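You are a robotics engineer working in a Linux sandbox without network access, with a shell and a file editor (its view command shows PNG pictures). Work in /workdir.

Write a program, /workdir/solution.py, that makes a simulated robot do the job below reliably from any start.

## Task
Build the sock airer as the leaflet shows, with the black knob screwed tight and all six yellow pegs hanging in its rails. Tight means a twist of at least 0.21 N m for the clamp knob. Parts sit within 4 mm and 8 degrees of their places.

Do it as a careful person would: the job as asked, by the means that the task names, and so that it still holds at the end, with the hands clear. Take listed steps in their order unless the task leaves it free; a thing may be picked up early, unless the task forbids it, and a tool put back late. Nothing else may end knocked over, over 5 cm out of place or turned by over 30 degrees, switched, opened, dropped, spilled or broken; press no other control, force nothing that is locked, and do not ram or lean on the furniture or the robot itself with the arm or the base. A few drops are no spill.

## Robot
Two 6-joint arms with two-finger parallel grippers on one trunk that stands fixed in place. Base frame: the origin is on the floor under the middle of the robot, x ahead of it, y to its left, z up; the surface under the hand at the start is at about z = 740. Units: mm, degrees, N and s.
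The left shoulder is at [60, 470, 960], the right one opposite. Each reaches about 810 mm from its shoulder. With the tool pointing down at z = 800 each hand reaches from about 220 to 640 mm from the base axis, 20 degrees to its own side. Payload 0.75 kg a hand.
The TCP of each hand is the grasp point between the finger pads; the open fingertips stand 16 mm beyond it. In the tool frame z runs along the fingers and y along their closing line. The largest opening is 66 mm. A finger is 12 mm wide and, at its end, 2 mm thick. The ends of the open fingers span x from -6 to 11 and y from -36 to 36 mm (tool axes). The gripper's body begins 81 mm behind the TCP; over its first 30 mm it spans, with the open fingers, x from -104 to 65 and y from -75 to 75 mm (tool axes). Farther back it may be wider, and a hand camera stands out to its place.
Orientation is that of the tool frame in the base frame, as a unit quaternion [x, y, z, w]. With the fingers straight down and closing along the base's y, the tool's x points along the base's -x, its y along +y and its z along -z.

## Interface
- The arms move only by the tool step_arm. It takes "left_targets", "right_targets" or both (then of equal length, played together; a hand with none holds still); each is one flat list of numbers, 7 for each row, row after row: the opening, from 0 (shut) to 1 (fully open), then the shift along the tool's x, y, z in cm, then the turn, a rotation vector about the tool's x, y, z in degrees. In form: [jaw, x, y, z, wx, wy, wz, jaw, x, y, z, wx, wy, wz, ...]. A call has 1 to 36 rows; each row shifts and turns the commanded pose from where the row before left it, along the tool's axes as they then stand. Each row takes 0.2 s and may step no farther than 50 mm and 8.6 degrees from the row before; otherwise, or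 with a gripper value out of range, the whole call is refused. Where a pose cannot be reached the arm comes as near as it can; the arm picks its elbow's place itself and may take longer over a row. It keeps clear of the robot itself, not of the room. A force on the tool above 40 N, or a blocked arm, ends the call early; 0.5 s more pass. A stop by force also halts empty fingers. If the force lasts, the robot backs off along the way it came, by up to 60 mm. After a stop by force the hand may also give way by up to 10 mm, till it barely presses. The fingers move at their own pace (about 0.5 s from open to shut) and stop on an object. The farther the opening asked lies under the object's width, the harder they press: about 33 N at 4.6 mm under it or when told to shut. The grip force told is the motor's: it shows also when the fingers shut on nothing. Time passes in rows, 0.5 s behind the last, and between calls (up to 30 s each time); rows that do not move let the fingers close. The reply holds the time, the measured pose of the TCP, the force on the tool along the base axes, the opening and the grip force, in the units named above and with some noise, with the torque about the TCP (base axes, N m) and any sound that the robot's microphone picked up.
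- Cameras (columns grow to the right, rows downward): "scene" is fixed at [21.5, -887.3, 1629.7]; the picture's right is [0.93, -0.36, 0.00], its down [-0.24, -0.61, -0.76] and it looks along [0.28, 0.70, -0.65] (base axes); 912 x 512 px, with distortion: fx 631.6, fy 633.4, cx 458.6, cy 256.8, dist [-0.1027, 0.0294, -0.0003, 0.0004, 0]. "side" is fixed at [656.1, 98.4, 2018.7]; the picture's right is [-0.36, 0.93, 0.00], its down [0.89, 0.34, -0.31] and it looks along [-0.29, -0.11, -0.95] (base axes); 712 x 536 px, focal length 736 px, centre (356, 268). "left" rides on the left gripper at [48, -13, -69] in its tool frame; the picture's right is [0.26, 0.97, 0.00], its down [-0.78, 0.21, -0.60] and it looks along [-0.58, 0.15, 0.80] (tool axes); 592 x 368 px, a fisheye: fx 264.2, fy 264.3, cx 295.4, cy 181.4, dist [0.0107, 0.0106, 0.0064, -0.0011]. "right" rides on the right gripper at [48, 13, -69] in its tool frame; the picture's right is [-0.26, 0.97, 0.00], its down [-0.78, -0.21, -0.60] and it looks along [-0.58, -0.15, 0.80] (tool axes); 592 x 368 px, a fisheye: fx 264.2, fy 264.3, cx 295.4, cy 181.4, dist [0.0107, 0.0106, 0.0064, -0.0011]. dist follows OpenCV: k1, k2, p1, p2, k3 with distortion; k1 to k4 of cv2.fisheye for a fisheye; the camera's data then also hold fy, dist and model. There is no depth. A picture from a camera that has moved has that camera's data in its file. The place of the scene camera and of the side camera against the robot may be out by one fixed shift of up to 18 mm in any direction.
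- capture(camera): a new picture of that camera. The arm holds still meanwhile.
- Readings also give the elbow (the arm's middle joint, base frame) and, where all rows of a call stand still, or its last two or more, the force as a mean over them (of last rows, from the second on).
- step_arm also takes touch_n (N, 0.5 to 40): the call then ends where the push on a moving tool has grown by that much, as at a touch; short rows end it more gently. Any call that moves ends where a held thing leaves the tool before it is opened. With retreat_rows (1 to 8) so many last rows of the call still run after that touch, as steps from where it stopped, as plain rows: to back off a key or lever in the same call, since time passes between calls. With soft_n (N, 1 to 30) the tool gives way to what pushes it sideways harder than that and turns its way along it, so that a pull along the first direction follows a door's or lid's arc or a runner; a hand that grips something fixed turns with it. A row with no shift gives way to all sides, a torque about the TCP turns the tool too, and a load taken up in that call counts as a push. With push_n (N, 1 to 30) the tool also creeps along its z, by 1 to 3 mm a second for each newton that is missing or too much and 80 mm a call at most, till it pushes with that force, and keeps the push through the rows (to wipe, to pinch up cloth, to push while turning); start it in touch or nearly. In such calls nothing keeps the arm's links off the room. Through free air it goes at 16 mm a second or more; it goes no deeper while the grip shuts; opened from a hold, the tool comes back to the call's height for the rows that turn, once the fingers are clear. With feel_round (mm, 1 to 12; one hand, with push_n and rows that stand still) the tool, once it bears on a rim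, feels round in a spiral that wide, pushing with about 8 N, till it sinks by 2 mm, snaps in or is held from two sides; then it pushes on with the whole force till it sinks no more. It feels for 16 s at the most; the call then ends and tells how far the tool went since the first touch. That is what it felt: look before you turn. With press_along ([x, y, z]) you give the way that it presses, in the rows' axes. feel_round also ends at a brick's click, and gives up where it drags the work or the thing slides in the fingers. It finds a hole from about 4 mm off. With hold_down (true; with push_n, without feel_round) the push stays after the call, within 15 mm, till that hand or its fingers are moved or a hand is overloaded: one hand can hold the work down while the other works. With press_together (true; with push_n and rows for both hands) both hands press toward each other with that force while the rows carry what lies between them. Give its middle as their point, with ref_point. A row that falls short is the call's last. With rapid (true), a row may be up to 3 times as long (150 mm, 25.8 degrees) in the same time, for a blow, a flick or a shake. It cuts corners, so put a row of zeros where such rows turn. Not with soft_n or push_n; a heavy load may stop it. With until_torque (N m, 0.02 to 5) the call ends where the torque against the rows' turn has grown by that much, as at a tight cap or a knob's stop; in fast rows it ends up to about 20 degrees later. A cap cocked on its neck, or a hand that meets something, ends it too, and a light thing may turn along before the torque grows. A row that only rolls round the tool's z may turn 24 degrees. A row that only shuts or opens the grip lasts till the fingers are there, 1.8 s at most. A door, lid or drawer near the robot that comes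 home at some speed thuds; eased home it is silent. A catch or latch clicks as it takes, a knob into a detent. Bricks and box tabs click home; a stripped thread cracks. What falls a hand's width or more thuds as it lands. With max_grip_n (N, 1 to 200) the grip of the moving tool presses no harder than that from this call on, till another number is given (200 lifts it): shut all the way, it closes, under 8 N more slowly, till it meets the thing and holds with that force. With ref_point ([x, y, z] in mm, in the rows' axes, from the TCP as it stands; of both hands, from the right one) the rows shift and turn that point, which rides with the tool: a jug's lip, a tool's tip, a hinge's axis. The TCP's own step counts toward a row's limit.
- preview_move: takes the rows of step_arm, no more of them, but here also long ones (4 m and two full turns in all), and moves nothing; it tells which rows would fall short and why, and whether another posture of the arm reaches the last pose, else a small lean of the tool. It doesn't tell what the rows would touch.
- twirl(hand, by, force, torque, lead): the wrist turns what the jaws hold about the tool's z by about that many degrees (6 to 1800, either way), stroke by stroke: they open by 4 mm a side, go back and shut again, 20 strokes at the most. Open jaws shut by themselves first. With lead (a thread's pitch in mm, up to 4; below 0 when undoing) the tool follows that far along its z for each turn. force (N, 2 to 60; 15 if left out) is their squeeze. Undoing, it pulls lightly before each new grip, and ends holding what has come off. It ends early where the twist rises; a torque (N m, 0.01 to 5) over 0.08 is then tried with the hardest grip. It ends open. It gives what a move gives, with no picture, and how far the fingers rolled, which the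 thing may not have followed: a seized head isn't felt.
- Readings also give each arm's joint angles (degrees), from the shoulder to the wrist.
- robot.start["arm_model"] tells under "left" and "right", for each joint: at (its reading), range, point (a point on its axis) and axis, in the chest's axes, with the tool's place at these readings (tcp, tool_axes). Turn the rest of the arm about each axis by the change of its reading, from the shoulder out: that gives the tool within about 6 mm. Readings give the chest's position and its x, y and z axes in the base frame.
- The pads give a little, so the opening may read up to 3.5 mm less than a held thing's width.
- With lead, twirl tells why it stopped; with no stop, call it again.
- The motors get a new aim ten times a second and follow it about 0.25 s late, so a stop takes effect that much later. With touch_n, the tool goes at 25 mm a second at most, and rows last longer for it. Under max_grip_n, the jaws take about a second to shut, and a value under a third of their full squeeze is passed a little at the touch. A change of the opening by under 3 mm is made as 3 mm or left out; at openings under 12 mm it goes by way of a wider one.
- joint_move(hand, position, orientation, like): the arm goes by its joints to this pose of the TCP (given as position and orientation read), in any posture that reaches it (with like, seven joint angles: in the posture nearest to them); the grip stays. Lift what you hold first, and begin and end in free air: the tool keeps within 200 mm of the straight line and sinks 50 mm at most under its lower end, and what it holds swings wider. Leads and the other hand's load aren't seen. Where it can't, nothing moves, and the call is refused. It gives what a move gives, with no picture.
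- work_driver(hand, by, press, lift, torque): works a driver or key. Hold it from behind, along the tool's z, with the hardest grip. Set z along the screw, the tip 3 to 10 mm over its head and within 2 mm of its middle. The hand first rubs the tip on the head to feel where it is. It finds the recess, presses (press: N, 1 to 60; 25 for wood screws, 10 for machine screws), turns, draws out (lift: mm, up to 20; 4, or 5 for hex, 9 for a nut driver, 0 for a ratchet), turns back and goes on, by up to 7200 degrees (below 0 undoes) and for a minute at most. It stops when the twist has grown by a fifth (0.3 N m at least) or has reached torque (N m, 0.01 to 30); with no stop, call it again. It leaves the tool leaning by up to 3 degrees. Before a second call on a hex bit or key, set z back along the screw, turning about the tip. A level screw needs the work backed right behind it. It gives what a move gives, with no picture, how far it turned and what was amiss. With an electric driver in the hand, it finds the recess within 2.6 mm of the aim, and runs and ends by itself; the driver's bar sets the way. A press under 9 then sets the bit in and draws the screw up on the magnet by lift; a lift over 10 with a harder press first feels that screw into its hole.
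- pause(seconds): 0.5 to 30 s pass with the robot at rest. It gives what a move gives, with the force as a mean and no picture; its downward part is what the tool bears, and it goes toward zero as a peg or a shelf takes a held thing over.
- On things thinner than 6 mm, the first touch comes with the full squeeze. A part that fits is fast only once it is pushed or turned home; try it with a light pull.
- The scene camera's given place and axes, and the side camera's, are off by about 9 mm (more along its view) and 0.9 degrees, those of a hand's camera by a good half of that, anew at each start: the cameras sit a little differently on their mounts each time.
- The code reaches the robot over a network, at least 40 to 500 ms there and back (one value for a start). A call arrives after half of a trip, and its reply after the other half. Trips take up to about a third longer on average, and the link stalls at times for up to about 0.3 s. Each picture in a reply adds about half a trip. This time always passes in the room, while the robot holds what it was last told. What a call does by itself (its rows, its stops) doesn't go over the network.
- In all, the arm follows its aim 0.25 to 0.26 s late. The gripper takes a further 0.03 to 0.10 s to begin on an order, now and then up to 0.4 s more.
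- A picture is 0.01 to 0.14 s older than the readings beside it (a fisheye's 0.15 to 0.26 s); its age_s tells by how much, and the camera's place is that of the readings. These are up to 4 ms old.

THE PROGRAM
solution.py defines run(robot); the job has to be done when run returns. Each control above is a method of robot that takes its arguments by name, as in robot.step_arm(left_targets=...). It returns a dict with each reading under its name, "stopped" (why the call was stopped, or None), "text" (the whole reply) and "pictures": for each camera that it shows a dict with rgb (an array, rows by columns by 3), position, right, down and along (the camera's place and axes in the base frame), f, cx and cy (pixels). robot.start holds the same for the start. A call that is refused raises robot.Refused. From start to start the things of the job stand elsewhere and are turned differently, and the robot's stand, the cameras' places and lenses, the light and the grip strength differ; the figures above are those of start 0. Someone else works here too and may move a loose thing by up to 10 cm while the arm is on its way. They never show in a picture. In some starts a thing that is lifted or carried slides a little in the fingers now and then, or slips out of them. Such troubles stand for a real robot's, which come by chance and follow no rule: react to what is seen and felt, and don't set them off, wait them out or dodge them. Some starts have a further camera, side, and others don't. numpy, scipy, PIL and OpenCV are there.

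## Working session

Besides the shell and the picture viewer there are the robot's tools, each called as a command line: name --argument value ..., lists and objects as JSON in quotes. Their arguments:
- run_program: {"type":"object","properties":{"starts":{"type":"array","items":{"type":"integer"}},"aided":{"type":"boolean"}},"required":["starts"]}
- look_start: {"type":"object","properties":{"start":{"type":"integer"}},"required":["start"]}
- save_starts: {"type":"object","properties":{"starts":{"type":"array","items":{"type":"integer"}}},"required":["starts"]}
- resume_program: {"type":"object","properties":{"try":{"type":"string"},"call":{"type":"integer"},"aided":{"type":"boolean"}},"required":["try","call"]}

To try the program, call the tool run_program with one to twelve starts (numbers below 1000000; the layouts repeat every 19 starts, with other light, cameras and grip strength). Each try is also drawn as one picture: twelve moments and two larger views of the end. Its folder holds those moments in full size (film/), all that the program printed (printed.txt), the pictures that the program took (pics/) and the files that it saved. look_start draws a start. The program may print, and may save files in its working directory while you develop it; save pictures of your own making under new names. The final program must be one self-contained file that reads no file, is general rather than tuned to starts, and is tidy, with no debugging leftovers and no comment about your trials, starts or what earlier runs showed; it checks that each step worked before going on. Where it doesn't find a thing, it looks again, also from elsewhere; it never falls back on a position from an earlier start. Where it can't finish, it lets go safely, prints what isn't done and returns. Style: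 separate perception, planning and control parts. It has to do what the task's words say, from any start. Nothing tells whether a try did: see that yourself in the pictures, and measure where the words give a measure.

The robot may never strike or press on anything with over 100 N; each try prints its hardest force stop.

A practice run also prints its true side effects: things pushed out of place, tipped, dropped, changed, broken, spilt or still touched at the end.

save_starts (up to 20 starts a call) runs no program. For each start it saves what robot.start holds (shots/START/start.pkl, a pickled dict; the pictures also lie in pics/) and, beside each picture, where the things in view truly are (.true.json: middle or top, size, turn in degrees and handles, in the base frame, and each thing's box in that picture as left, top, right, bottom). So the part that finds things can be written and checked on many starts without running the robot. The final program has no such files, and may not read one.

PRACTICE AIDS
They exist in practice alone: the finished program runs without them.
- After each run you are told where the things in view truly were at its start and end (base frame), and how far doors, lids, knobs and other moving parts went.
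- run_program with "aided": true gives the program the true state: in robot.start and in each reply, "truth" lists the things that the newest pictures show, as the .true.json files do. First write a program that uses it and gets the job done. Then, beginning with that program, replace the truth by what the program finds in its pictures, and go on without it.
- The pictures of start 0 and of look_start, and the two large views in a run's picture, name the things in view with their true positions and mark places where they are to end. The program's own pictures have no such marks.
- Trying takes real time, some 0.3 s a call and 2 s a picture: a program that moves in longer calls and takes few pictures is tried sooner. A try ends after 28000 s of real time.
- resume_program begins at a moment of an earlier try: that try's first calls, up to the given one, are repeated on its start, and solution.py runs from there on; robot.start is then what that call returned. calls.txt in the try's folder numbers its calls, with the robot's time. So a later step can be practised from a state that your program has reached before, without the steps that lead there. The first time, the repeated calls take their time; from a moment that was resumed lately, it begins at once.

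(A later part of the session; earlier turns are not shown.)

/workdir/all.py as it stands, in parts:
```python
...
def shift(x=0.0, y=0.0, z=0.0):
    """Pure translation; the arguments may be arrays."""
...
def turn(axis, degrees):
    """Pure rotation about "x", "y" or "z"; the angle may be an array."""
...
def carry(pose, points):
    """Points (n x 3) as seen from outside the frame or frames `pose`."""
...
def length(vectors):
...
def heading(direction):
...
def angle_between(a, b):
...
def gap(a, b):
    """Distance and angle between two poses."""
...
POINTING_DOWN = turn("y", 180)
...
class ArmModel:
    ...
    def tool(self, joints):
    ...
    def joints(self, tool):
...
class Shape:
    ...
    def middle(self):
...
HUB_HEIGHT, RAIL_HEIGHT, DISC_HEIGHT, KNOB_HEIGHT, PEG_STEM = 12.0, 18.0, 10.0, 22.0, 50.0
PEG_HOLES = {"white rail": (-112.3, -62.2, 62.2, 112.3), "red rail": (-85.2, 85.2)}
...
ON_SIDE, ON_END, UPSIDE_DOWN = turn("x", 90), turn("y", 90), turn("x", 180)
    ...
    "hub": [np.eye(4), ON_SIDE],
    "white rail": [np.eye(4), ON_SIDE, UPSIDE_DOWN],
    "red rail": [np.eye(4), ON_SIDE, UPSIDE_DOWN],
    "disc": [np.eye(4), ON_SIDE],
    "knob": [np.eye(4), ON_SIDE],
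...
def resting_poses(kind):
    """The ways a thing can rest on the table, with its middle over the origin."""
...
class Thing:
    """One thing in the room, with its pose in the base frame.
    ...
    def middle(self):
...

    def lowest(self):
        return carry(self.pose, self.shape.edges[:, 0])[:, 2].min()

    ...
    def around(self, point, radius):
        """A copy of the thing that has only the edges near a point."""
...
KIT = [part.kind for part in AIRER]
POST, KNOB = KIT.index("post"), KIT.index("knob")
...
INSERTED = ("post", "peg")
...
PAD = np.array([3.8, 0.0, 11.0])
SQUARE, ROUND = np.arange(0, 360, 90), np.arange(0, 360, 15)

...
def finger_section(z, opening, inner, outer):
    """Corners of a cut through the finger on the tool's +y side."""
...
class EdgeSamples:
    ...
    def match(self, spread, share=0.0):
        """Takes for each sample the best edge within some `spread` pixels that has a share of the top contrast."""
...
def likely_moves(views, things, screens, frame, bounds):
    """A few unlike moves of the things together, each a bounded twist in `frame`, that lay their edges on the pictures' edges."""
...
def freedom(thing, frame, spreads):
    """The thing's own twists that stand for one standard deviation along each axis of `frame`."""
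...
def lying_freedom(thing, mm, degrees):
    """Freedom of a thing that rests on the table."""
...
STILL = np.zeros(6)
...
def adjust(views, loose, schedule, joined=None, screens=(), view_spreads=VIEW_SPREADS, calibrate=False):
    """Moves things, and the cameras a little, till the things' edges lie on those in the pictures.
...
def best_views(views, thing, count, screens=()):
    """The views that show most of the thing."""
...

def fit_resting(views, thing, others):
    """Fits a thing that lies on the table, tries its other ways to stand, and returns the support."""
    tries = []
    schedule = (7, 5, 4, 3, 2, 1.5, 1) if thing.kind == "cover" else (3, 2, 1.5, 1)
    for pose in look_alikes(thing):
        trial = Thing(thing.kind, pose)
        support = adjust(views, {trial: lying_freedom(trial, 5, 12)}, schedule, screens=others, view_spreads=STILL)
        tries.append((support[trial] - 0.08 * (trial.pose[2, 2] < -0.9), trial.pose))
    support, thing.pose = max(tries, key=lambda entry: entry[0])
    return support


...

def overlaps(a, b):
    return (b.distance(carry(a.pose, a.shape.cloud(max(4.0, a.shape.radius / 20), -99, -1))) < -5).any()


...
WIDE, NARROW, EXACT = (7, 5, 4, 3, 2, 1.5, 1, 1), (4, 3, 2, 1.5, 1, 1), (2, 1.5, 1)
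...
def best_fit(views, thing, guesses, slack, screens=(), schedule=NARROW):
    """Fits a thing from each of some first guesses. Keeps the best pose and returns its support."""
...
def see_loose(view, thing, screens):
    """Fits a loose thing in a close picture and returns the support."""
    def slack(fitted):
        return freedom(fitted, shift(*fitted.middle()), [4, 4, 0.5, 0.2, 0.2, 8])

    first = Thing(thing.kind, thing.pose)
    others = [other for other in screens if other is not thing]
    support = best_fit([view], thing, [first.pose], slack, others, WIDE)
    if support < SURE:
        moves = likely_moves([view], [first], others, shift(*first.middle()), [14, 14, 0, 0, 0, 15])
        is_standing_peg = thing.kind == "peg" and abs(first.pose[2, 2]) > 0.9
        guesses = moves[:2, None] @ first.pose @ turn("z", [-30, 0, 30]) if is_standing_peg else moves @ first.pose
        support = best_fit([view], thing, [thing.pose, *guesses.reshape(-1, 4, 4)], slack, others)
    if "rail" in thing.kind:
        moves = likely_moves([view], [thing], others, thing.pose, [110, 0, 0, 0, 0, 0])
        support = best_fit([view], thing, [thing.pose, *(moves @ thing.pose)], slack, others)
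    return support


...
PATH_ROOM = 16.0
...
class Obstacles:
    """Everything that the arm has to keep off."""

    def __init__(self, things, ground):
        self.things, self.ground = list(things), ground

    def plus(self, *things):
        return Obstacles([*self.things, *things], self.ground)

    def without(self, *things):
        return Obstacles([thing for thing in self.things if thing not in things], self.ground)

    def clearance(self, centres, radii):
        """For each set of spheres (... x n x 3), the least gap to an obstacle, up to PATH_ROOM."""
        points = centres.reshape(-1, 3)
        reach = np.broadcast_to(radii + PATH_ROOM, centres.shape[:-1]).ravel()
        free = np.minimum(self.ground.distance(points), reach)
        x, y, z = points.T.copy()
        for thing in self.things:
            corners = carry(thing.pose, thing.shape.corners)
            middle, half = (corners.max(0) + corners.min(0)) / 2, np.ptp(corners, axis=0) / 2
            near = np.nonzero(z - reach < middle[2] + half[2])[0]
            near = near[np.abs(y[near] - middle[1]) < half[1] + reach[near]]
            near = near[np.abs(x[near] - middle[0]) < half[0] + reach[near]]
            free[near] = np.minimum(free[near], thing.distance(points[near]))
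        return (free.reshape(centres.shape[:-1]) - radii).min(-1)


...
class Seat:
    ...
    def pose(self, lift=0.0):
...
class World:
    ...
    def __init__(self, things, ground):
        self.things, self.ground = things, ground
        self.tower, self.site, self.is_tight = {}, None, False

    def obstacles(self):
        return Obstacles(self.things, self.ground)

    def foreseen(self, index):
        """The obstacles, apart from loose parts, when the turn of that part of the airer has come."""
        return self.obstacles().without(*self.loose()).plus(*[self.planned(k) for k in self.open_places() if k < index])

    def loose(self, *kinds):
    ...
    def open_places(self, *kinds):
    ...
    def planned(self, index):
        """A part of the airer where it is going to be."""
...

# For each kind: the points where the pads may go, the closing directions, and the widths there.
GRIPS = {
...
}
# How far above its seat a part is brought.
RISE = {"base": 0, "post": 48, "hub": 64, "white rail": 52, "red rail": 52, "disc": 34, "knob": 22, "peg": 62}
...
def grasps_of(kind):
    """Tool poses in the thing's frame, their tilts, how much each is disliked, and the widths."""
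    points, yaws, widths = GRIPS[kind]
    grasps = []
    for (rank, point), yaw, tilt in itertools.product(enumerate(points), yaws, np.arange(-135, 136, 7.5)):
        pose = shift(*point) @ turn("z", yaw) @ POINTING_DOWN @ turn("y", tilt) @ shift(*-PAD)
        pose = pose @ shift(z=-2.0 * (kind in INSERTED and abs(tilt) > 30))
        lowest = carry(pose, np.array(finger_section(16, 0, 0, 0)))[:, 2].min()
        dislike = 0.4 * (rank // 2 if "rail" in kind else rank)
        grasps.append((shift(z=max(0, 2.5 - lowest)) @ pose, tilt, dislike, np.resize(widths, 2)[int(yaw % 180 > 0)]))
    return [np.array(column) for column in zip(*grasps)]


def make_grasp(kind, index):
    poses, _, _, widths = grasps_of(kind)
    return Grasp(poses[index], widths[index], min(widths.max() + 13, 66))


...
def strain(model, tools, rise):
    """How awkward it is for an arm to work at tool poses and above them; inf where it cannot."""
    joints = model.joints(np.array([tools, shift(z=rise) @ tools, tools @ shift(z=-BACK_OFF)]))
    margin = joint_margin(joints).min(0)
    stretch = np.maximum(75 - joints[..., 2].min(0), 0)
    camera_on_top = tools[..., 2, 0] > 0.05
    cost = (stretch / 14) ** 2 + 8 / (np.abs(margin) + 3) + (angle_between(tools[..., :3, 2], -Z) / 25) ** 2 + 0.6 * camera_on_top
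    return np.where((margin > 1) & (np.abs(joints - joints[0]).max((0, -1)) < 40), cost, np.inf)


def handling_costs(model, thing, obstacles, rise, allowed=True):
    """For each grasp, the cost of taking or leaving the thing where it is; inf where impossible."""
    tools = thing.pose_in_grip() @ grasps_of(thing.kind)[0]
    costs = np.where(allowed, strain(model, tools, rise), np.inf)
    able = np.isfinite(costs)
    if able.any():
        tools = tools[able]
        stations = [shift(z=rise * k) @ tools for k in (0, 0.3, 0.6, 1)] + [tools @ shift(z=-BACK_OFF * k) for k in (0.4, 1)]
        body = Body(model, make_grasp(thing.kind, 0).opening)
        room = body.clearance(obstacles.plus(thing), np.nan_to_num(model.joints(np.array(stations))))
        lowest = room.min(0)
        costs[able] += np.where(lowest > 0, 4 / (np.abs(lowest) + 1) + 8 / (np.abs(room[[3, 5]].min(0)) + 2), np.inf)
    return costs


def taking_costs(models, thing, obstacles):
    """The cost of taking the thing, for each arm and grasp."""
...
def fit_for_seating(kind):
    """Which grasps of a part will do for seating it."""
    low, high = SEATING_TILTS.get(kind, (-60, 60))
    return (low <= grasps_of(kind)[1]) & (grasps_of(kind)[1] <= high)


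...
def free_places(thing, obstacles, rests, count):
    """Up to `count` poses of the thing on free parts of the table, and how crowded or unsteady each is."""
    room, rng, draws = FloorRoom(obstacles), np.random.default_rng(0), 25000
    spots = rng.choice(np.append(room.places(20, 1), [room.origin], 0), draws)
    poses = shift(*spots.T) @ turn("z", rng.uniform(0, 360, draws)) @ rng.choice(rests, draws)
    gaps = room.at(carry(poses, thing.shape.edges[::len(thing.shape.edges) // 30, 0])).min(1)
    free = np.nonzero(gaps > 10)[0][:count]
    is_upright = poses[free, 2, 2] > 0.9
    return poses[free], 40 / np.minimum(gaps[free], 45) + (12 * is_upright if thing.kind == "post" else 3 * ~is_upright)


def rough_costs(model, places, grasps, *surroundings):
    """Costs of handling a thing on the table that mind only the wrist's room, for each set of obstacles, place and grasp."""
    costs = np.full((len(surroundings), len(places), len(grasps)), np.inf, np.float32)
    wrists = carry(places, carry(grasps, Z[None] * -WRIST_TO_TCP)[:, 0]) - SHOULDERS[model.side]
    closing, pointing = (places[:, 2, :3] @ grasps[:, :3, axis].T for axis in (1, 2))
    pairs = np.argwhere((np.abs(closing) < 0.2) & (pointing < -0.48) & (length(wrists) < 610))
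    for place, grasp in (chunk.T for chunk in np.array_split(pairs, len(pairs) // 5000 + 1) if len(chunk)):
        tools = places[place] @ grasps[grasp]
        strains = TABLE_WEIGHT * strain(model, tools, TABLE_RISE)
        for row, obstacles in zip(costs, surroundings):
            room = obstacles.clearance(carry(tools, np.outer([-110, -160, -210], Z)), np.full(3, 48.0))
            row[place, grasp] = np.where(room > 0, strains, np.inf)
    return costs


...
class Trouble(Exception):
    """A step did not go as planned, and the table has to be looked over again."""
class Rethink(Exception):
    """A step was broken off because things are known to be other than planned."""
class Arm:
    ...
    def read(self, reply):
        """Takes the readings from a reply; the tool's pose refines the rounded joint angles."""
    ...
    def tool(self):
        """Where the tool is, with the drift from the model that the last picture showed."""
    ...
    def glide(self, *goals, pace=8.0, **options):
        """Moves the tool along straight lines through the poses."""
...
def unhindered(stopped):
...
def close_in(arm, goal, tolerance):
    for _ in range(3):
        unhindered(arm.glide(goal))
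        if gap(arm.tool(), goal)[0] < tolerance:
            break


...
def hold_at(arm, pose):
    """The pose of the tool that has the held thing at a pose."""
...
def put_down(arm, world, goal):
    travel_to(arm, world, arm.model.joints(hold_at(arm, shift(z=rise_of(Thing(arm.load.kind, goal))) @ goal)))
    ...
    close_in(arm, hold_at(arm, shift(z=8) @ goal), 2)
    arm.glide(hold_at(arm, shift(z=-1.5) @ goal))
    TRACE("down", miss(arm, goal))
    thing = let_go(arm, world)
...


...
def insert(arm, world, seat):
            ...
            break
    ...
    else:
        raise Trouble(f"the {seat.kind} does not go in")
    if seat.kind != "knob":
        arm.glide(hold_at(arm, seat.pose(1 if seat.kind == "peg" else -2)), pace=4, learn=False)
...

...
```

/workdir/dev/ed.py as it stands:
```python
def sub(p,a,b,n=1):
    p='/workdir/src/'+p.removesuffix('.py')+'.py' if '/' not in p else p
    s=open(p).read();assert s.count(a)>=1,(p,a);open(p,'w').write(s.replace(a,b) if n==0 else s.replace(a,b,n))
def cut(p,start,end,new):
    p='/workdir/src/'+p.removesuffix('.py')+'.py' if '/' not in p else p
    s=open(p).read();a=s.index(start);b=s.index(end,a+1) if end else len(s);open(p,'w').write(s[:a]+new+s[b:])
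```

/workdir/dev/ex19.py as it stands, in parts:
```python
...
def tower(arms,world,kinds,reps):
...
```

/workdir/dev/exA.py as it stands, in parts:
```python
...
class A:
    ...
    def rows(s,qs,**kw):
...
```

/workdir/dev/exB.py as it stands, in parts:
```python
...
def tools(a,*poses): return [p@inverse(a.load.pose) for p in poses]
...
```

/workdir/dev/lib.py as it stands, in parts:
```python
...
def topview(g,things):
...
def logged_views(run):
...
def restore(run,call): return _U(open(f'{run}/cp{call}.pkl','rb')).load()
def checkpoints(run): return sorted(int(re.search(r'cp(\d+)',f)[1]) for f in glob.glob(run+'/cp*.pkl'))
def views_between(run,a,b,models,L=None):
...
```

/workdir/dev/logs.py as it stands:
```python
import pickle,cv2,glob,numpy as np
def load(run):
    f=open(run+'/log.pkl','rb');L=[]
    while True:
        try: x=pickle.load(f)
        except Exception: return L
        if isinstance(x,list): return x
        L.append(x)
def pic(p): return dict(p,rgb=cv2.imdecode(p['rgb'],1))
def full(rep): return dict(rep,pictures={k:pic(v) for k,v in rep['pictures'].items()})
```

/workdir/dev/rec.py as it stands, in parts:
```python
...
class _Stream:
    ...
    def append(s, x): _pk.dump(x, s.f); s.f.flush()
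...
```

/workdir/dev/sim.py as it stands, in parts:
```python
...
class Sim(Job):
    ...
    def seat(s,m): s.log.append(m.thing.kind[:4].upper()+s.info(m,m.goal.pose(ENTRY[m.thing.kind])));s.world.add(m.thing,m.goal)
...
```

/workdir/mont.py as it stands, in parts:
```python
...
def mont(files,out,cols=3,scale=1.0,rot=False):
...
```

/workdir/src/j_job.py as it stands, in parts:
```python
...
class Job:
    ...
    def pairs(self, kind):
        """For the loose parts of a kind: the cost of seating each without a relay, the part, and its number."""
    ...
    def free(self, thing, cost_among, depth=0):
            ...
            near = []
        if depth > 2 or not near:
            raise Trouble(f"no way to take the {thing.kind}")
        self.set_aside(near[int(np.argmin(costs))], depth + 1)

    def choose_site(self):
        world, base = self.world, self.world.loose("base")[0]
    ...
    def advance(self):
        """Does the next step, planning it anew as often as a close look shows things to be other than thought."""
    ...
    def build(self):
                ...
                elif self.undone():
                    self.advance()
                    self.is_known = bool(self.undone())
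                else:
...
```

View /workdir/view/a.png

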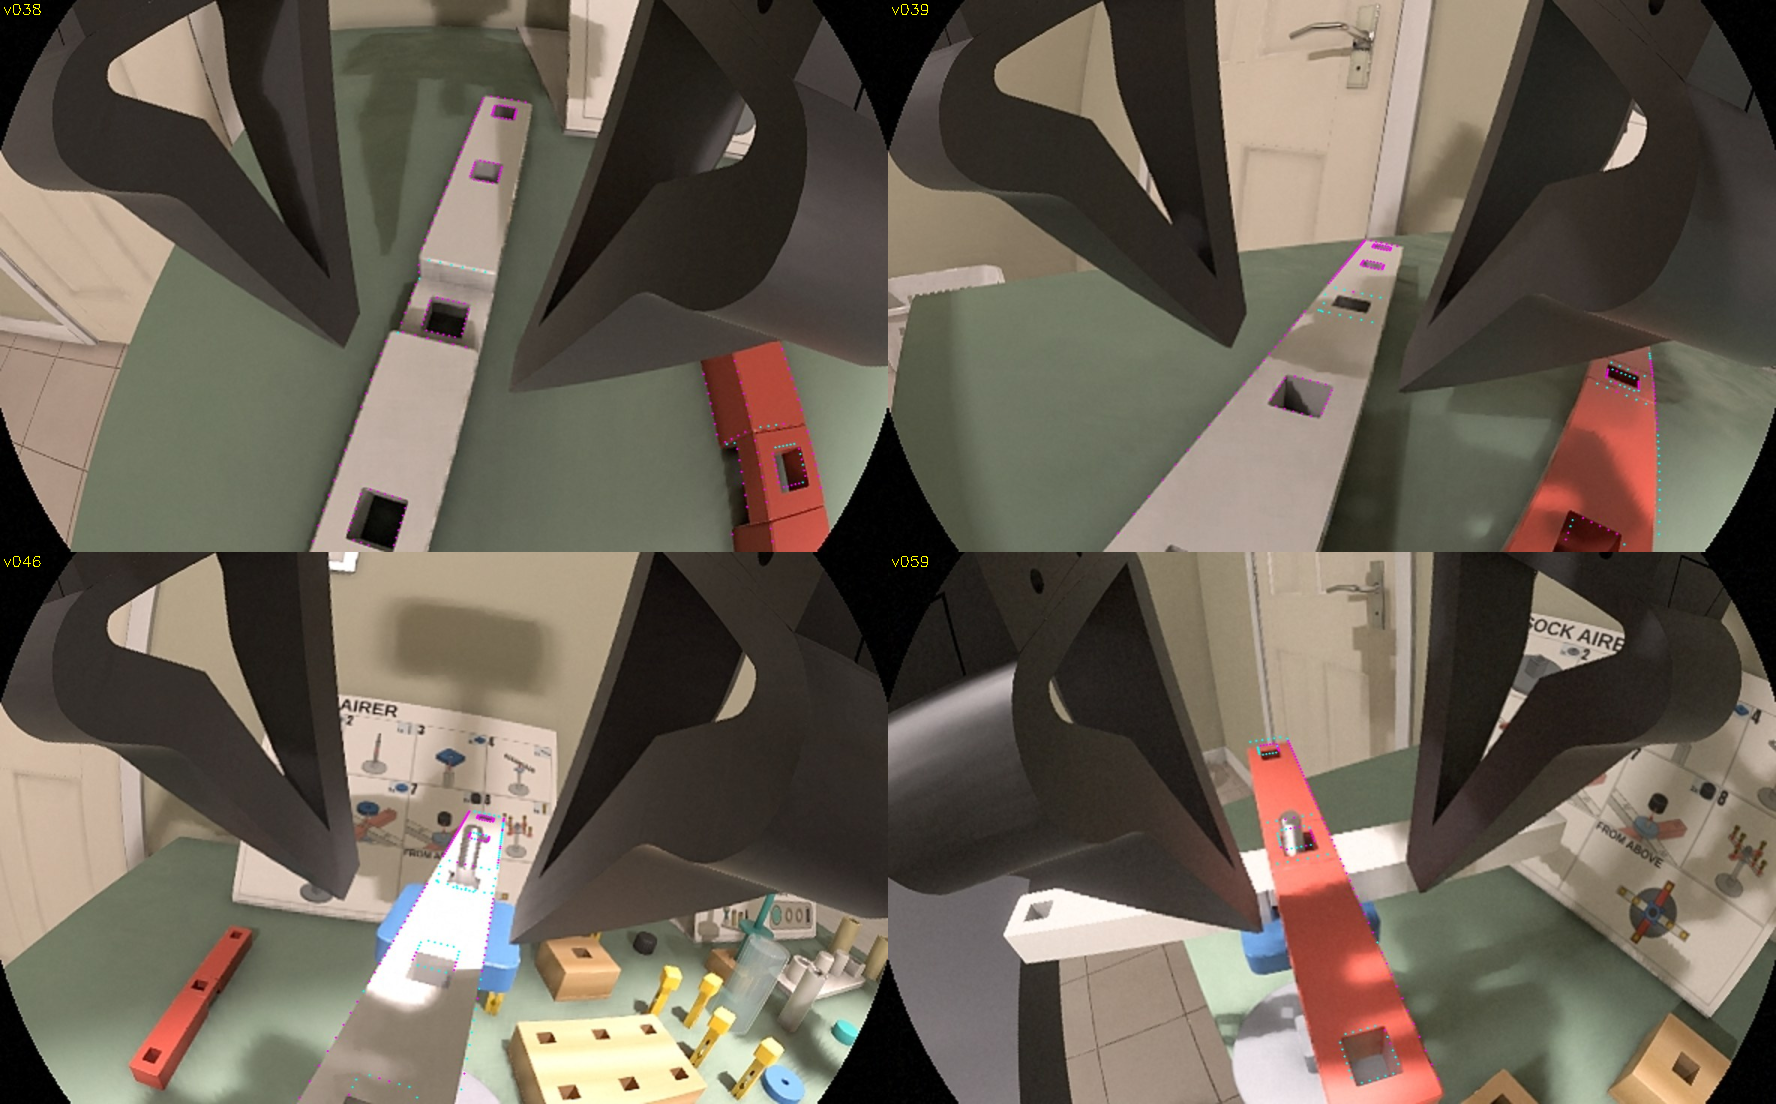

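```bash
cd /workdir; python dev/tr.py 033_start30 0 500 "relay for|direct|free|TROUBLE|RETHINK|KNOB|site|SEATED" 100 70 | tr '\n' ';'; python -c "
from mont import mont
mont(['runs/033_start29/v%03d.jpg'%n for n in (15,16,17)],'view/a.png',3,.55)"
```

```text
37 site [449.63 115.43] [324. 60.] 60.00;37 relay for peg 11 [293.38 21.13] 11.76 left [504. 396.];51 relay for disc 5 [308.65 85.83] 9.99 left [384. 408.];78 relay for peg 10 [428.2 -20.2] 9.95 left [576. 420.];92 relay for peg 11 [586. -159.19] 21.37 right [450. 72.];108 relay for peg 9 [279.94 -133.25] 10.63 left [474. 162.];124 direct post 1 [501.3 -126.34] 9.86 right;124 relay for post 1 [501.3 -126.34] 24.46 right [276. -48.];156 SEATED post 0.47 0.59 [v023];156 direct hub 2 [505.23 -23.59] 8.25 right;178 SEATED hub 0.65 0.66 [v031];178 direct white rail 3 [415.08 313.74] 3.45 left;201 SEATED white rail 0.23 0.81 [v039];201 direct red rail 4 [434.87 230.07] 5.67 left;223 SEATED red rail 0.15 0.73 [v046];223 direct disc 5 [387.15 407.86] 3.37 left;248 SEATED disc -0.68 0.67 [v054];248 direct knob 6 [479.27 -259.73] 9.23 right;248 relay for knob 6 [479.27 -259.73] 12.49 right [348. -234.];252 RETHINK the knob lies differently;252 direct knob 6 [478.74 -260.88] 9.76 right;252 relay for knob 6 [478.74 -260.88] 12.49 right [348. -234.];277 SEATED knob 7.78 0.52 [v065];327 KNOB 0.34 0.51 0.55;327 direct peg 12 [503.08 396.86] 3.19 left;352 SEATED peg 0.43 0.67 [v074];352 direct peg 10 [475.99 161.6 ] 3.39 left;412 SEATED peg -0.83 0.70 [v086];412 direct peg 7 [489.59 -205.35] 3.57 right;440 SEATED peg -0.37 0.64 [v092];440 direct peg 9 [578.76 417.97] 3.63 left;464 SEATED peg 2.72 0.60 [v097];464 direct peg 8 [586.98 -252.51] 5.35 right;489 SEATED peg -0.40 0.70 [v102];489 direct peg 11 [448.29 69.82] inf left;489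 relay for peg 11 [448.29 69.82] inf None None;489 free peg [] [];489 TROUBLE no way to take the peg ['step', 'add_part', 'free'];
```

View /workdir/view/a.png

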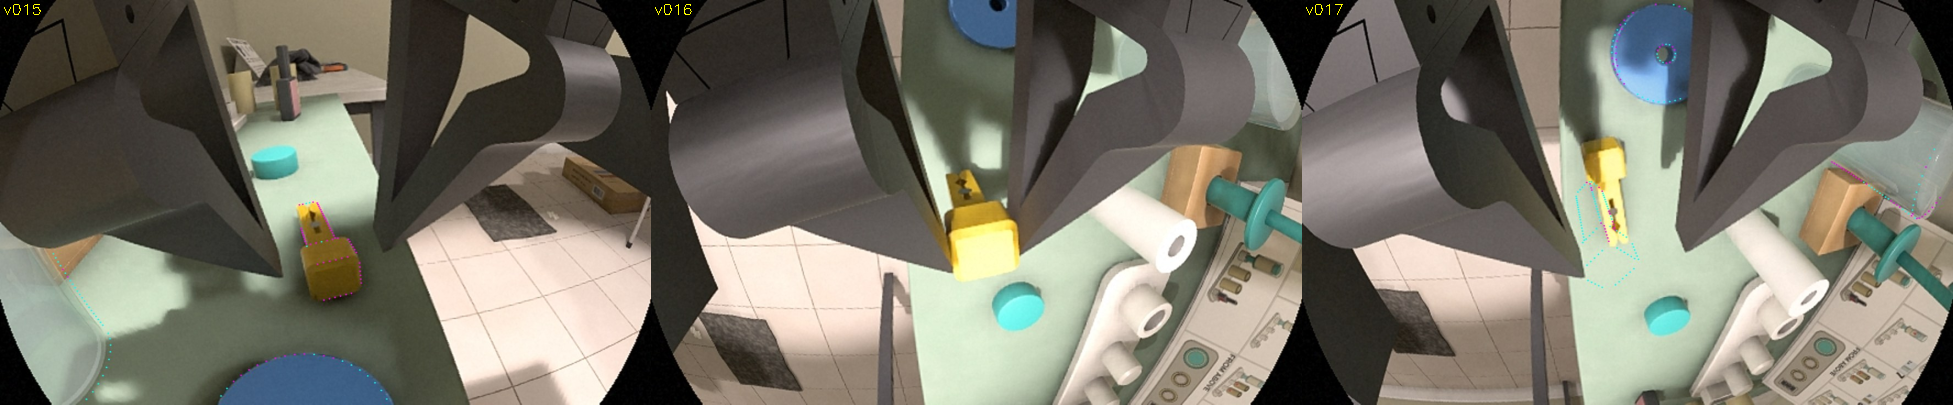

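```bash
cd /workdir; export OMP_NUM_THREADS=1; cat > dev/calls.py <<'E'
from lib import *
run,a,b=sys.argv[1],int(sys.argv[2]),int(sys.argv[3]);L=load('/workdir/runs/'+run);c=int(sys.argv[4]) if len(sys.argv)>4 else 0
for n,k,r in L[1:]:
    if n=='note': continue
    c+=1
    if a<=c<=b and n!='capture' and isinstance(r,dict):
        h=k.get('hand') or ('left' if 'left_targets' in k else 'right');rows=np.array(k.get(h+'_targets',[0]*7)).reshape(-1,7)
        print(c,n[:4],len(rows),rows[:,1:].sum(0).round(1),r[h+'_position'],r[h+'_width'],r[h+'_ft_force'],np.delete(r[h+'_joint angles'],2),(r['stopped'] or '')[:30])
E
cd dev; python calls.py 033_start29 118 129; python tr.py 033_start29 120 130 "down" ; cat > t46.py <<'E'
from lib import *
run='/workdir/runs/033_start30';print(checkpoints(run))
for c in (108,124,201,327,352,412,489):
    job=restore(run,c);w=job.world;p=[t for t in w.loose('peg') if length(t.middle()[:2]-[449,70])<10][0]
    print(c,p.middle(),heading(w.tower[0].pose[:3,0]),w.tower[0].pose[:2,3],'now',taking_costs(job.models,p,w.obstacles()).min(1),'foreseen',[taking_costs(job.models,p,w.foreseen(k)).min().round(1) for k in (7,11,13)],[(round(float(c),1),i) for c,t,i in job.pairs('peg') if t is p])
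cv2.imwrite('/workdir/view/a.png',topview(w.ground,w.things))
E
python t46.py
```

```text
118 step 2 [0. 0. 0. 0. 0. 0.] [343.2, -510.4, 760.5] 19.2 [-4.0, -0.2, 4.4] [  8.9  20.1 138.6 -54.   31.2 137.5] 
119 step 12 [-1.5 -0.1 -3.2 -0.1 -0.1  0.3] [339.9, -511.1, 788.8] 19.2 [3.6, -0.2, -6.7] [  8.9  13.8 138.9 -46.3  35.3 129. ] 
120 step 36 [  -0.5   -2.9   -3.3   23.5   -1.5 -177.9] [320.1, -534.2, 852.4] 19.2 [2.9, 0.2, 2.7] [ 24.8  15.1 143.4 -66.8  65.7 -17.7] 
121 step 7 [-2.1 -0.9  0.9 -1.7  0.9 -3. ] [324.0, -532.7, 828.7] 19.2 [-4.0, -2.1, 3.6] [ 24.8  22.4 140.6 -67.1  65.8 -17.5] 
123 step 20 [-2.1  0.   1.1  0.3  9.6  1.1] [325.8, -532.6, 805.7] 19.2 [-5.4, -1.9, 16.5] [ 27.6  34.8 137.1 -70.   72.2  -7.1] 
124 step 2 [-0.1  0.5  0.2 -1.6 -0.1 -0.8] [325.0, -533.0, 805.8] 19.2 [-5.9, -0.1, 22.0] [ 27.5  34.8 137.  -69.5  72.3  -7.3] 
125 step 2 [-0.3  0.1  0.2 -0.3 -0.6  0.9] [324.9, -533.3, 805.3] 18.9 [-9.9, -1.9, 29.2] [ 27.4  34.8 136.8 -69.2  72.2  -7.7] 
126 step 6 [-1.  -0.   0.5  0.4  0.2 -0.2] [325.2, -532.9, 805.0] 18.9 [1.6, 2.1, 3.6] [ 27.4  34.8 136.8 -69.3  72.1  -8.1] stopped in row 4 (right hand):
127 join 1 [0 0 0 0 0 0] [325.1, -532.9, 805.0] 18.9 [-0.1, 1.5, 5.7] [ 27.4  34.8 136.8 -69.3  72.1  -8.1] 
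128 step 2 [0. 0. 0. 0. 0. 0.] [325.1, -532.9, 805.0] 32.9 [0.6, 1.1, -0.4] [ 27.4  34.8 136.8 -69.3  72.1  -8. ] 
129 step 13 [ 0.3 -0.4 -5.   0.5 -0.5  0.8] [316.8, -492.1, 819.3] 32.9 [-1.2, -3.1, -5.7] [ 35.6  32.3 134.5 -59.9  75.7 -11.6] 
127 down [1.42 1.67 9.49 0.25 0.31 0.33]
130 TROUBLE the peg is not where it was ['step', 'add_part', 'lay_out', 'relay', 'put_down', 'look_at']
[2, 37, 51, 66, 78, 92, 108, 124, 156, 178, 201, 223, 248, 277, 327, 352, 412, 440, 464, 489, 523, 556, 589, 622, 655]
108 [448.29  69.82 771.98] 60.64113276508724 [319.86  62.79] now [0.93 2.37] foreseen [np.float64(1.9), np.float64(1.9), np.float64(1.9)] [(5.6, 10)]
124 [448.29  69.82 771.98] 60.64113276508724 [319.86  62.79] now [0.93 2.37] foreseen [np.float64(1.9), np.float64(1.9), np.float64(1.9)] [(5.6, 9)]
201 [448.29  69.82 771.98] 59.7368728784547 [320.49  61.28] now [1.89 2.45] foreseen [np.float64(2.6), np.float64(2.6), np.float64(2.6)] [(5.3, 9)]
327 [448.29  69.82 771.98] 55.01714442263419 [320.88  62.46] now [inf inf] foreseen [np.float64(4.6), np.float64(4.7), np.float64(4.7)] [(64.6, 11)]
352 [448.29  69.82 771.98] 56.41700003802827 [321.34  62.07] now [3.46  inf] foreseen [np.float64(3.5), np.float64(3.5), np.float64(3.5)] [(6.2, 9)]
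412 [448.29  69.82 771.98] 57.38836538289596 [321.58  61.94] now [3.78  inf] foreseen [np.float64(3.8), np.float64(3.8), np.float64(3.8)] [(6.5, 9)]
489 [448.29  69.82 771.98] 56.08736315255004 [322.01  61.79] now [4.74  inf] foreseen [np.float64(4.7), np.float64(4.7), np.float64(4.7)] [(64.7, 11)]
```

```bash
cd /workdir; export OMP_NUM_THREADS=1; cat > dev/t47.py <<'E'
from lib import *
from multiprocessing import Pool
def flipped(t): return Thing(t.kind,t.pose@shift(z=RAIL_HEIGHT)@UPSIDE_DOWN)
def score(views,t,others):
    d=t.around(t.middle(),22)
    return adjust(views,{d:freedom(d,shift(*t.middle()),[.7,.7,.2,0,0,.3])},EXACT,screens=others,view_spreads=STILL)[d]
def one(run):
    V=logged_views(run);o=[]
    for l in open(run+'/trace.txt'):
        m=re.match(r'\s*(\d+).* look at (white rail|red rail) (\S+).*\[v(\d+)\]',l)
        if not m: continue
        v,th,k=V[int(m[4])];t=[x for x in th if x.kind==m[2]][0];others=[x for x in th if x is not t]
        o.append('%s %.0f/%.0f'%(m[2][0],100*score([v],t,others),100*score([v],flipped(t),others)))
    o.append('S')
    for a,b in [(2,37)]+([(269,305)] if '29' in run[-2:] else []):
        job=restore(run,b);views=views_between(run,a,b,job.models)
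        for t in job.world.loose('white rail','red rail'):
            others=[x for x in job.world.things if x is not t];bv=best_views(views,t.around(t.middle(),22),4,others)
            o.append('%s %.0f/%.0f'%(t.kind[0],100*score(bv,t,others),100*score(bv,flipped(t),others)))
    return run[-7:]+' '+' '.join(o)
with Pool(2) as p:
    for r in p.imap(one,sorted(glob.glob('/workdir/runs/03[23]_start*'))): print(r)
E
cd dev; python t47.py 2>&1 | tail -20; cd ..; for d in runs/03[23]_start*; do echo -n "${d:5}: "; grep -a " load " $d/trace.txt | sed 's/\[ */[/' | awk '{n=NF; p=$(n-1); z=$(n-3); x=$(n-5); gsub(/\[/,"",x); if (p>4||p<-4||z>3||z<-3||x>3.5||x<-3.5) printf "%s:%s(%.0f,%.0f,%.0f) ", $1,$5,x,z,p}' | cut -c1-150; echo; done
```

```text
_start0 S r 48/31 w 54/36
_start1 w 56/31 r 61/27 S r 46/22 w 46/43
start10 w 77/48 w 72/58 w 16/34 w 35/45 S r 61/46 w 65/51
start14 w 53/41 r 64/54 S r 52/30 w 58/43
_start3 w 75/58 r 70/23 S r 59/43 w 60/54
_start5 w 82/55 r 81/49 S r 54/35 w 59/41
_start8 w 68/45 r 72/58 S r 55/43 w 60/49
_start9 w 70/48 r 82/58 S r 62/48 w 72/50
_start0 w 62/25 r 53/23 S r 50/31 w 51/37
start25 w 59/35 r 81/39 S r 58/35 w 59/44
start26 w 63/24 r 82/46 S r 57/40 w 61/45
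start29 w 79/48 w 4/57 r 75/41 r 71/34 r 69/42 r 74/46 S r 60/48 w 62/57 r 63/52 w 38/61
start30 w 72/53 r 75/36 S r 53/31 w 59/42
start31 w 58/49 r 82/49 S r 59/34 w 61/51
start32 w 71/43 r 83/59 S r 66/41 w 64/47
start34 w 86/44 w 83/48 w 63/34 r 75/46 r 74/34 r 71/44 S r 59/35 w 67/45
start35 w 82/55 r 71/21 S r 63/45 w 69/53
032_start0: 79:disc(-0,-0,-1) 126:post(-1,0,1) 128:post(-0,0,0) 145:post(-1,1,5) 147:post(-0,0,0) 167:post(-0,-0,4) 169:post(-0,-0,0) 184:post(-0,0,0) 198:post(-1

032_start1: 76:peg(-0,-0,0) 107:post(-1,-0,1) 109:post(-0,-0,-0) 130:hub(1,4,-1) 136:hub(-0,-0,0) 156:white(-0,0,-0) 162:white(-0,0,-0) 180:red(-0,-0,-0) 182:red(

032_start10: 47:knob(-0,-1,2) 108:post(-1,0,1) 149:hub(-0,0,-0) 192:white(-0,0,0) 194:white(-0,0,-4) 210:white(-0,1,-0) 216:white(-0,-0,-1) 218:white(-0,1,-0) 226:

032_start14: 121:post(-0,-0,1) 123:post(-0,-0,-1) 201:hub(-0,-0,-0) 215:white(-0,-2,0) 223:white(-0,-0,0) 225:white(-0,0,-0) 239:red(-0,-1,0) 247:red(-0,0,-0) 265:

032_start3: 49:peg(-0,-1,-1) 65:peg(-0,-0,0) 95:peg(-1,-0,-0) 109:post(-2,-1,0) 111:post(-0,0,1) 113:post(-0,-0,-0) 143:peg(-0,-2,-1) 159:hub(-0,0,-0) 161:hub(-0,

032_start5: 46:peg(-1,-0,0) 60:peg(-0,0,0) 90:disc(-1,-1,1) 135:post(-1,-0,0) 180:hub(-0,0,-0) 182:hub(-0,0,-0) 201:white(-0,0,-0) 205:white(-0,0,-0) 224:red(-0,0

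032_start8: 102:peg(-0,1,-0) 135:peg(-1,-0,-0) 153:peg(-1,-1,-0) 167:post(-0,1,1) 169:post(-0,0,-0) 171:post(-0,0,0) 190:peg(-0,-1,-0) 243:white(0,-1,-6) 245:whit

032_start9: 46:disc(-1,-1,2) 74:peg(-1,-0,-0) 89:post(-0,-2,0) 91:post(-0,-0,-0) 115:hub(2,5,-2) 119:hub(-0,0,0) 121:hub(-0,0,0) 137:white(0,1,-4) 145:white(-0,0,

033_start0: 46:peg(-1,-0,-0) 125:post(-0,1,0) 127:post(-0,0,0) 129:post(-0,0,0) 166:hub(-0,0,0) 183:white(-0,0,-0) 185:white(-0,0,-0) 187:white(-0,0,-0) 211:red(-

033_start25: 48:knob(-1,-1,3) 115:post(-2,0,0) 117:post(-0,0,-0) 139:peg(-1,2,0) 158:hub(-0,0,-0) 180:white(-0,0,-0) 184:white(-0,-0,-0) 200:red(-0,-2,1) 204:red(-

033_start26: 47:peg(-1,-1,0) 94:peg(-1,-1,-1) 110:peg(-1,-0,-0) 128:post(-1,1,0) 130:post(-1,1,0) 132:post(-1,1,0) 170:hub(-1,0,-1) 178:hub(-0,0,-0) 196:white(-0,0

033_start29: 47:knob(-0,-1,-3) 62:disc(-0,-0,3) 90:peg(-0,0,-1) 122:peg(-1,-2,-10) 215:post(-0,-2,1) 217:post(-0,-0,-0) 246:hub(-1,-1,-0) 248:hub(-0,-0,-0) 318:whi

033_start30: 46:peg(-2,1,-0) 87:peg(-0,-1,0) 103:peg(-1,-1,-1) 136:post(-0,-1,1) 138:post(-0,0,-0) 165:hub(-1,-0,-1) 169:hub(-0,1,-1) 171:hub(-0,0,-0) 173:hub(-0,1

033_start31: 93:peg(-1,-1,-0) 111:peg(-0,-1,-0) 128:post(-1,-1,0) 130:post(-0,-0,-0) 168:hub(3,5,-4) 172:hub(-0,0,-1) 176:hub(-0,0,-0) 194:white(-0,0,0) 196:white(

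033_start32: 95:peg(-0,-0,0) 111:post(-0,-0,0) 164:white(-0,0,-0) 166:white(-0,-0,-0) 181:red(-0,-0,0) 231:knob(-0,-0,-0) 247:knob(-0,-0,-0) 249:knob(-0,0,0) 253:k

033_start34: 47:peg(-0,1,0) 151:post(-0,-1,1) 178:hub(-0,-0,-0) 180:hub(-0,-0,-0) 215:white(-0,0,0) 219:white(-0,-0,-0) 236:red(-0,-0,0) 255:red(-0,0,-0) 285:disc(

033_start35: 91:peg(-0,3,1) 107:post(-0,0,0) 109:post(-0,0,0) 142:hub(-0,-0,-0) 166:white(-0,-0,0) 168:white(-0,0,-0) 170:white(-0,0,-0) 192:red(-0,-0,-0) 209:disc
```

```bash
cd /workdir; export OMP_NUM_THREADS=1; cat > dev/e1.py <<'E'
exec(open('/workdir/dev/ed.py').read())
sub('b_models','''    "white rail": [np.eye(4), ON_SIDE, UPSIDE_DOWN],
    "red rail": [np.eye(4), ON_SIDE, UPSIDE_DOWN],
''','''    "white rail": [np.eye(4), ON_END, ON_END.T, ON_SIDE],
    "red rail": [np.eye(4), ON_END, ON_END.T, ON_SIDE],
''')
sub('b_models','''    def lowest(self):
''','''    def turned_over(self):
        """Its pose after half a turn about its own x axis."""
        return self.pose @ shift(*self.shape.middle) @ UPSIDE_DOWN @ shift(*-self.shape.middle)

    def lowest(self):
''')
cut('d_finding','def fit_resting(','def overlaps(','''def see_notch(views, rail, others):
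    """Turns a rail over if its notch fits the pictures better that way."""
    def support(pose):
        detail = Thing(rail.kind, pose).around(rail.middle(), 22)
        slack = freedom(detail, shift(*rail.middle()), [0.7, 0.7, 0.2, 0, 0, 0.3])
        return adjust(views, {detail: slack}, (2, 1.5, 1), screens=others, view_spreads=STILL)[detail]

    views = best_views(views, rail.around(rail.middle(), 22), 4, others)
    if support(rail.turned_over()) > support(rail.pose) + 0.03:
        rail.pose = rail.turned_over()


def fit_resting(views, thing, others):
    """Fits a thing that lies on the table, tries its other ways to stand, and returns the support."""
    tries = []
    schedule = (7, 5, 4, 3, 2, 1.5, 1) if thing.kind == "cover" else (3, 2, 1.5, 1)
    for pose in look_alikes(thing):
        trial = Thing(thing.kind, pose)
        support = adjust(views, {trial: lying_freedom(trial, 5, 12)}, schedule, screens=others, view_spreads=STILL)
        tries.append((support[trial] - 0.08 * (trial.pose[2, 2] < -0.9), trial.pose))
    support, thing.pose = max(tries, key=lambda entry: entry[0])
    if "rail" in thing.kind:
        see_notch(views, thing, others)
    return support


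def look_alikes(thing):
    """Poses that colours alone cannot tell from the thing's own."""
    if thing.kind == "base":
        return thing.pose @ turn("z", [0, 30, 60])
    axis = {"peg": 2, "white rail": 0, "red rail": 0}.get(thing.kind)
    if axis is None:
        return [thing.pose]
    if abs(thing.pose[2, axis]) > 0.9:
        return shift(*thing.middle()) @ turn("z", np.arange(0, 180, 30)) @ shift(*-thing.middle()) @ thing.pose
    return [shift(*thing.middle()[:2]) @ turn("z", heading(thing.pose[:3, axis]) - heading(rest[:3, axis])) @ rest
            for rest in resting_poses(thing.kind) if abs(rest[2, axis]) < 0.9]


''')
sub('d_watching','''    if "rail" in thing.kind:
        moves = likely_moves([view], [thing], others, thing.pose, [110, 0, 0, 0, 0, 0])
        support = best_fit([view], thing, [thing.pose, *(moves @ thing.pose)], slack, others)
''','''    if "rail" in thing.kind and abs(thing.pose[2, 0]) < 0.1:
        moves = likely_moves([view], [thing], others, thing.pose, [110, 0, 0, 0, 0, 0])
        support = best_fit([view], thing, [thing.pose, *(moves @ thing.pose)], slack, others)
        see_notch([view], thing, others)
''')
cut('f_grasps','# For each kind: the points where','# How far above its seat a part is brought','''# For each kind: the points where the pads may go, the turns that bring y onto a closing direction, and the widths there.
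RAIL_GRIPS = ([(x, 0, 9) for x in (28, -28, 40, -40)], [*turn("z", [0, 180]), *ON_SIDE @ turn("z", [0, 180])], (25, 25, 18, 18))
GRIPS = {
    "base": ([(0, 0, 36)], SQUARE, 32),
    "post": ([(0, 0, 135), (0, 0, 100), (0, 0, 65)], SQUARE, 18),
    "hub": ([(0, 0, 8)], SQUARE, 54),
    "white rail": RAIL_GRIPS,
    "red rail": RAIL_GRIPS,
    "disc": ([(0, 0, 7.5)], ROUND, 49.5),
    "knob": ([(0, 0, 13)], ROUND, 31),
    "peg": ([(0, 0, 58)], SQUARE, (18, 20)),
}
''')
sub('b_models','SQUARE, ROUND = np.arange(0, 360, 90), np.arange(0, 360, 15)','SQUARE, ROUND = turn("z", np.arange(0, 360, 90)), turn("z", np.arange(0, 360, 15))')
cut('f_grasps','    points, yaws, widths = GRIPS[kind]','def make_grasp','''    points, closings, widths = GRIPS[kind]
    ways, grasps = zip(closings, np.resize(widths, len(closings))), []
    for (rank, point), (closing, width), tilt in itertools.product(enumerate(points), ways, np.arange(-180, 180, 7.5)):
        pose = shift(*point) @ closing @ POINTING_DOWN @ turn("y", tilt) @ shift(*-PAD)
        pose = pose @ shift(z=-2.0 * (kind in INSERTED and abs(tilt) > 30))
        lowest = carry(pose, np.array(finger_section(16, 0, 0, 0)))[:, 2].min()
        dislike = 0.4 * (rank // 2 if "rail" in kind else rank)
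        grasps.append((shift(z=max(0, 2.5 - lowest)) @ pose, tilt, dislike, width))
    return [np.array(column) for column in zip(*grasps)]


''')
sub('f_grasps','''    return (low <= grasps_of(kind)[1]) & (grasps_of(kind)[1] <= high)''','''    poses, tilts, _, _ = grasps_of(kind)
    return (low <= tilts) & (tilts <= high) & (np.abs(poses[:, 2, 1]) < 0.1)''')
sub('f_grasps','''    stretch = np.maximum(75 - joints[..., 2].min(0), 0)
    camera_on_top = tools[..., 2, 0] > 0.05
    cost = (stretch / 14) ** 2 + 8 / (np.abs(margin) + 3) + (angle_between(tools[..., :3, 2], -Z) / 25) ** 2 + 0.6 * camera_on_top
''','''    excess = [(75 - joints[..., 2].min(0)) / 14, (joints[0, ..., 2] - 115) / 14, (np.abs(joints[0, ..., 3]) - 25) / 25,
              angle_between(tools[..., :3, 2], -Z) / 25]
    camera_on_top = tools[..., 2, 0] > 0.05
    cost = (np.maximum(excess, 0) ** 2).sum(0) + 8 / (np.abs(margin) + 3) + 0.6 * camera_on_top
''')
sub('f_grasps','(pointing < -0.48)','(pointing < -0.35)')
sub('f_grasps','''    is_upright = poses[free, 2, 2] > 0.9
    return poses[free], 40 / np.minimum(gaps[free], 45) + (12 * is_upright if thing.kind == "post" else 3 * ~is_upright)''','''    is_tall = np.ptp(carry(poses[free], thing.shape.corners)[..., 2], axis=1) > 100
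    is_tipped = (poses[free, 2, 2] < 0.9) & (thing.kind != "post")
    return poses[free], 40 / np.minimum(gaps[free], 45) + 12 * is_tall + 3 * is_tipped''')
# margins
sub('e_world','''        """The obstacles, apart from loose parts, when the turn of that part of the airer has come."""
        return self.obstacles().without(*self.loose()).plus(*[self.planned(k) for k in self.open_places() if k < index])
''','''        """The obstacles, apart from loose parts, when that part's turn has come. Tightening the knob turns the airer a little."""
        parts = [self.planned(k) for k in self.open_places() if k < index]
        if index > KNOB and not self.is_tight:
            parts += [Thing(kind, self.planned(KIT.index(kind)).pose @ turn("z", yaw)) for kind in PEG_HOLES for yaw in (4, -11)]
        return self.obstacles().without(*self.loose()).plus(*parts)
''')
sub('e_world','''        self.tower, self.site, self.is_tight = {}, None, False

    def obstacles(self):
        return Obstacles(self.things, self.ground)''','''        self.tower, self.site, self.is_tight, self.daring = {}, None, False, 0.0

    def obstacles(self):
        return Obstacles(self.things, self.ground, self.daring)''')
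cut('e_planning','    """Everything that the arm has to keep off."""','        points = centres.reshape','''    """Everything that the arm has to keep off. `daring` is taken off the spare room round the gripper's body."""

    def __init__(self, things, ground, daring):
        self.things, self.ground, self.daring = list(things), ground, daring

    def plus(self, *things):
        return Obstacles([*self.things, *things], self.ground, self.daring)

    def without(self, *things):
        return Obstacles([thing for thing in self.things if thing not in things], self.ground, self.daring)

    def clearance(self, centres, radii):
        """For each set of spheres (... x n x 3), the least gap to an obstacle, up to PATH_ROOM."""
        radii = radii - self.daring * (radii > 10)
''')
sub('j_job','''        if depth > 2 or not near:
''','''        if depth > 2 or not near:
            if self.world.daring < 9:
                self.world.daring += 3
                raise Rethink("there is little room")
''')
sub('j_job','''                    self.advance()
''','''                    self.advance()
''')
sub('f_grasps','4 / (np.abs(lowest) + 1) + 8 /','10 / (np.abs(lowest) + 2) + 8 /')
# knob the wrong way up
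sub('i_seating','''    else:
        raise Trouble(f"the {seat.kind} does not go in")''','''    else:
        if seat.kind == "knob":  # Its two ends look alike, so it may be upside down.
            arm.load.pose = arm.load.turned_over()
        raise Trouble(f"the {seat.kind} does not go in")''')
sub('h_skills','''    for _ in range(3):
        unhindered(arm.glide(goal))
        if gap(arm.tool(), goal)[0] < tolerance:
            break''','''    for _ in range(3):
        unhindered(arm.glide(goal))
        if gap(arm.tool(), goal)[0] < tolerance or arm.force[2] > 14:
            break''')
sub('h_skills','''    arm.glide(hold_at(arm, shift(z=-1.5) @ goal))
''','''    arm.glide(hold_at(arm, shift(z=-1.5) @ goal), pace=4, learn=False)
''')
E
python dev/e1.py; cat dev/sim.py; python dev/tr.py "033_start*" 0 2000 "^down" 60 200 | awk '/down/{gsub(/[][]/,"");printf "%.0f,%.0f,%.1f ",$3,$4,$5}' 
```

```text
exec(open('/workdir/dev/layouts.py').read().split("if __name__")[0])
from multiprocessing import Pool
OUT=[]
def TRACE(*a,**k): OUT.append(' '.join('%.1f'%x if isinstance(x,float) else str(x) for x in a))
def fake_world(n):
    tr=layout_truth(n);things=truth_things(tr)
    for t in tr:
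        if t['tilt']>20: things.append(Thing('peg',shift(*t['centre'][:2])@turn('z',t['yaw'])@resting_poses('peg')[1]))
    if not any(t.kind=='post block' for t in things): p=[t for t in things if t.kind=='post'][0];things.append(Thing('post block',p.pose@shift(z=-6)))
    if not any(t.kind=='cover' for t in things): b=[t for t in things if t.kind=='peg block'][0];things.append(Thing('cover',shift(b.pose[0,3]+55,b.pose[1,3]-220,740)))
    c=[t for t in things if t.kind=='cover'][0].pose[:2,3];dx,dy=c-[410,-415]
    g=Ground.__new__(Ground);g.step=6.;g.origin=TABLE_BOUNDS[0];x,y=np.meshgrid(np.arange(180,780,6.),np.arange(-600,600,6.),indexing='ij')
    g.table=(x>255+dx)&(y<350+dy);g.heights=np.zeros(x.shape)
    g.heights[(x>584+dx)&(y>-150+dy)&(y<270+dy)]=20
    g.heights[(abs(x-490-dx)<45)&(abs(y+510-dy)<45)]=270;g.heights[(abs(x-380-dx)<20)&(abs(y+510-dy)<20)]=110;g.heights[(y<-570+dy)]=100;g.heights[(x>580+dx)&(y<-490+dy)]=280
    g.wall=255+dx+520;g.fill_in();return World(things,g),(dx,dy)
class Sim(Job):
    def __init__(s,w):
        s.models={h:ArmModel(h) for h in SIDES};s.world=w;s.seatings={};s.relays=collections.Counter();s.log=[]
    def info(s,m,pose):
        T=pose@m.grasp.pose;q=s.models[m.side].joints(T);return '%s%.0f/%.0f'%(m.side[0],angle_between(T[:3,2],-Z),q[2])
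    def relay(s,m): s.log.append('~'+m.thing.kind[:4]);m.thing.pose=m.goal
    def slide(s,m): s.log.append('slide'+s.info(m,m.goal));m.thing.pose=m.goal
    def seat(s,m): s.log.append(m.thing.kind[:4].upper()+s.info(m,m.goal.pose(ENTRY[m.thing.kind])));s.world.add(m.thing,m.goal)
REAL={0:1007,1:39,13:123456,**{k:k for k in (2,3,4,5,6,7,8,9,11)}}
def one(n):
    OUT.clear();w,d=fake_world(n)
    if n in REAL:
        g=pickle.load(open(f'/workdir/runs/007_start{REAL[n]}/world.pkl','rb'))[2];lab,c=ndimage.label(g.heights)
        for k in range(1,c+1):
            if (lab==k).sum()<70 and np.argwhere(lab==k)[:,1].mean()*6-600>-400: g.heights[lab==k]=0
        solid=g.heights[...,None]>np.arange(60)*6;g.free=(ndimage.distance_transform_edt(~solid,6)-3).astype(np.float32);w.ground=g
    j=Sim(w);t0=time.time();err=''
    try:
        for _ in range(36):
            if not w.open_places(): break
            j.place_base() if not w.tower else j.add_part(KIT[w.open_places()[0]])
        else: err='LOOP'
    except Trouble as e: err=str(e)
    open(f'/workdir/view/sim{n}.txt','w').write('\n'.join(OUT))
    return f'{n} {np.round(d,-1)} site {w.site[:2,3]} {heading(w.site[:3,0]):.0f} {time.time()-t0:.0f}s {err} '+' '.join(j.log)
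if __name__=='__main__':
    with Pool(2) as p:
        for r in p.imap(one,[int(a) for a in sys.argv[1:]] or range(19)): print(r,flush=True)
0,1,-1.2 -0,-0,0.4 1,2,0.7 0,-1,-1.4 1,-0,1.6 1,1,2.3 -1,0,0.1 2,-1,-1.3 -0,0,0.5 -1,0,1.3 0,1,1.9 -1,2,2.4 1,-1,0.9 1,-4,2.5 0,-1,1.7 -0,-1,1.7 0,2,-0.1 1,2,9.5 -1,-0,1.7 2,-2,1.9 0,2,1.3 -0,1,-0.3 -2,1,0.7 0,1,0.2 -1,-0,0.5 -0,-0,1.6 3,1,1.0 1,-1,0.0 2,-2,0.2 0,-1,-0.1 2,0,1.5 0,2,1.9 -2,2,1.6 -1,1,2.2 1,-0,-1.3 -3,-2,0.6 -1,-3,3.7 1,1,0.9 2,-1,1.4 0,-2,0.1 1,0,2.6 -1,0,1.1 -1,1,-0.8 -2,0,2.1 -2,1,1.8 1,2,0.9 -1,-0,0.2 -1,1,-1.2 2,1,1.1 -1,-0,-0.8 
```

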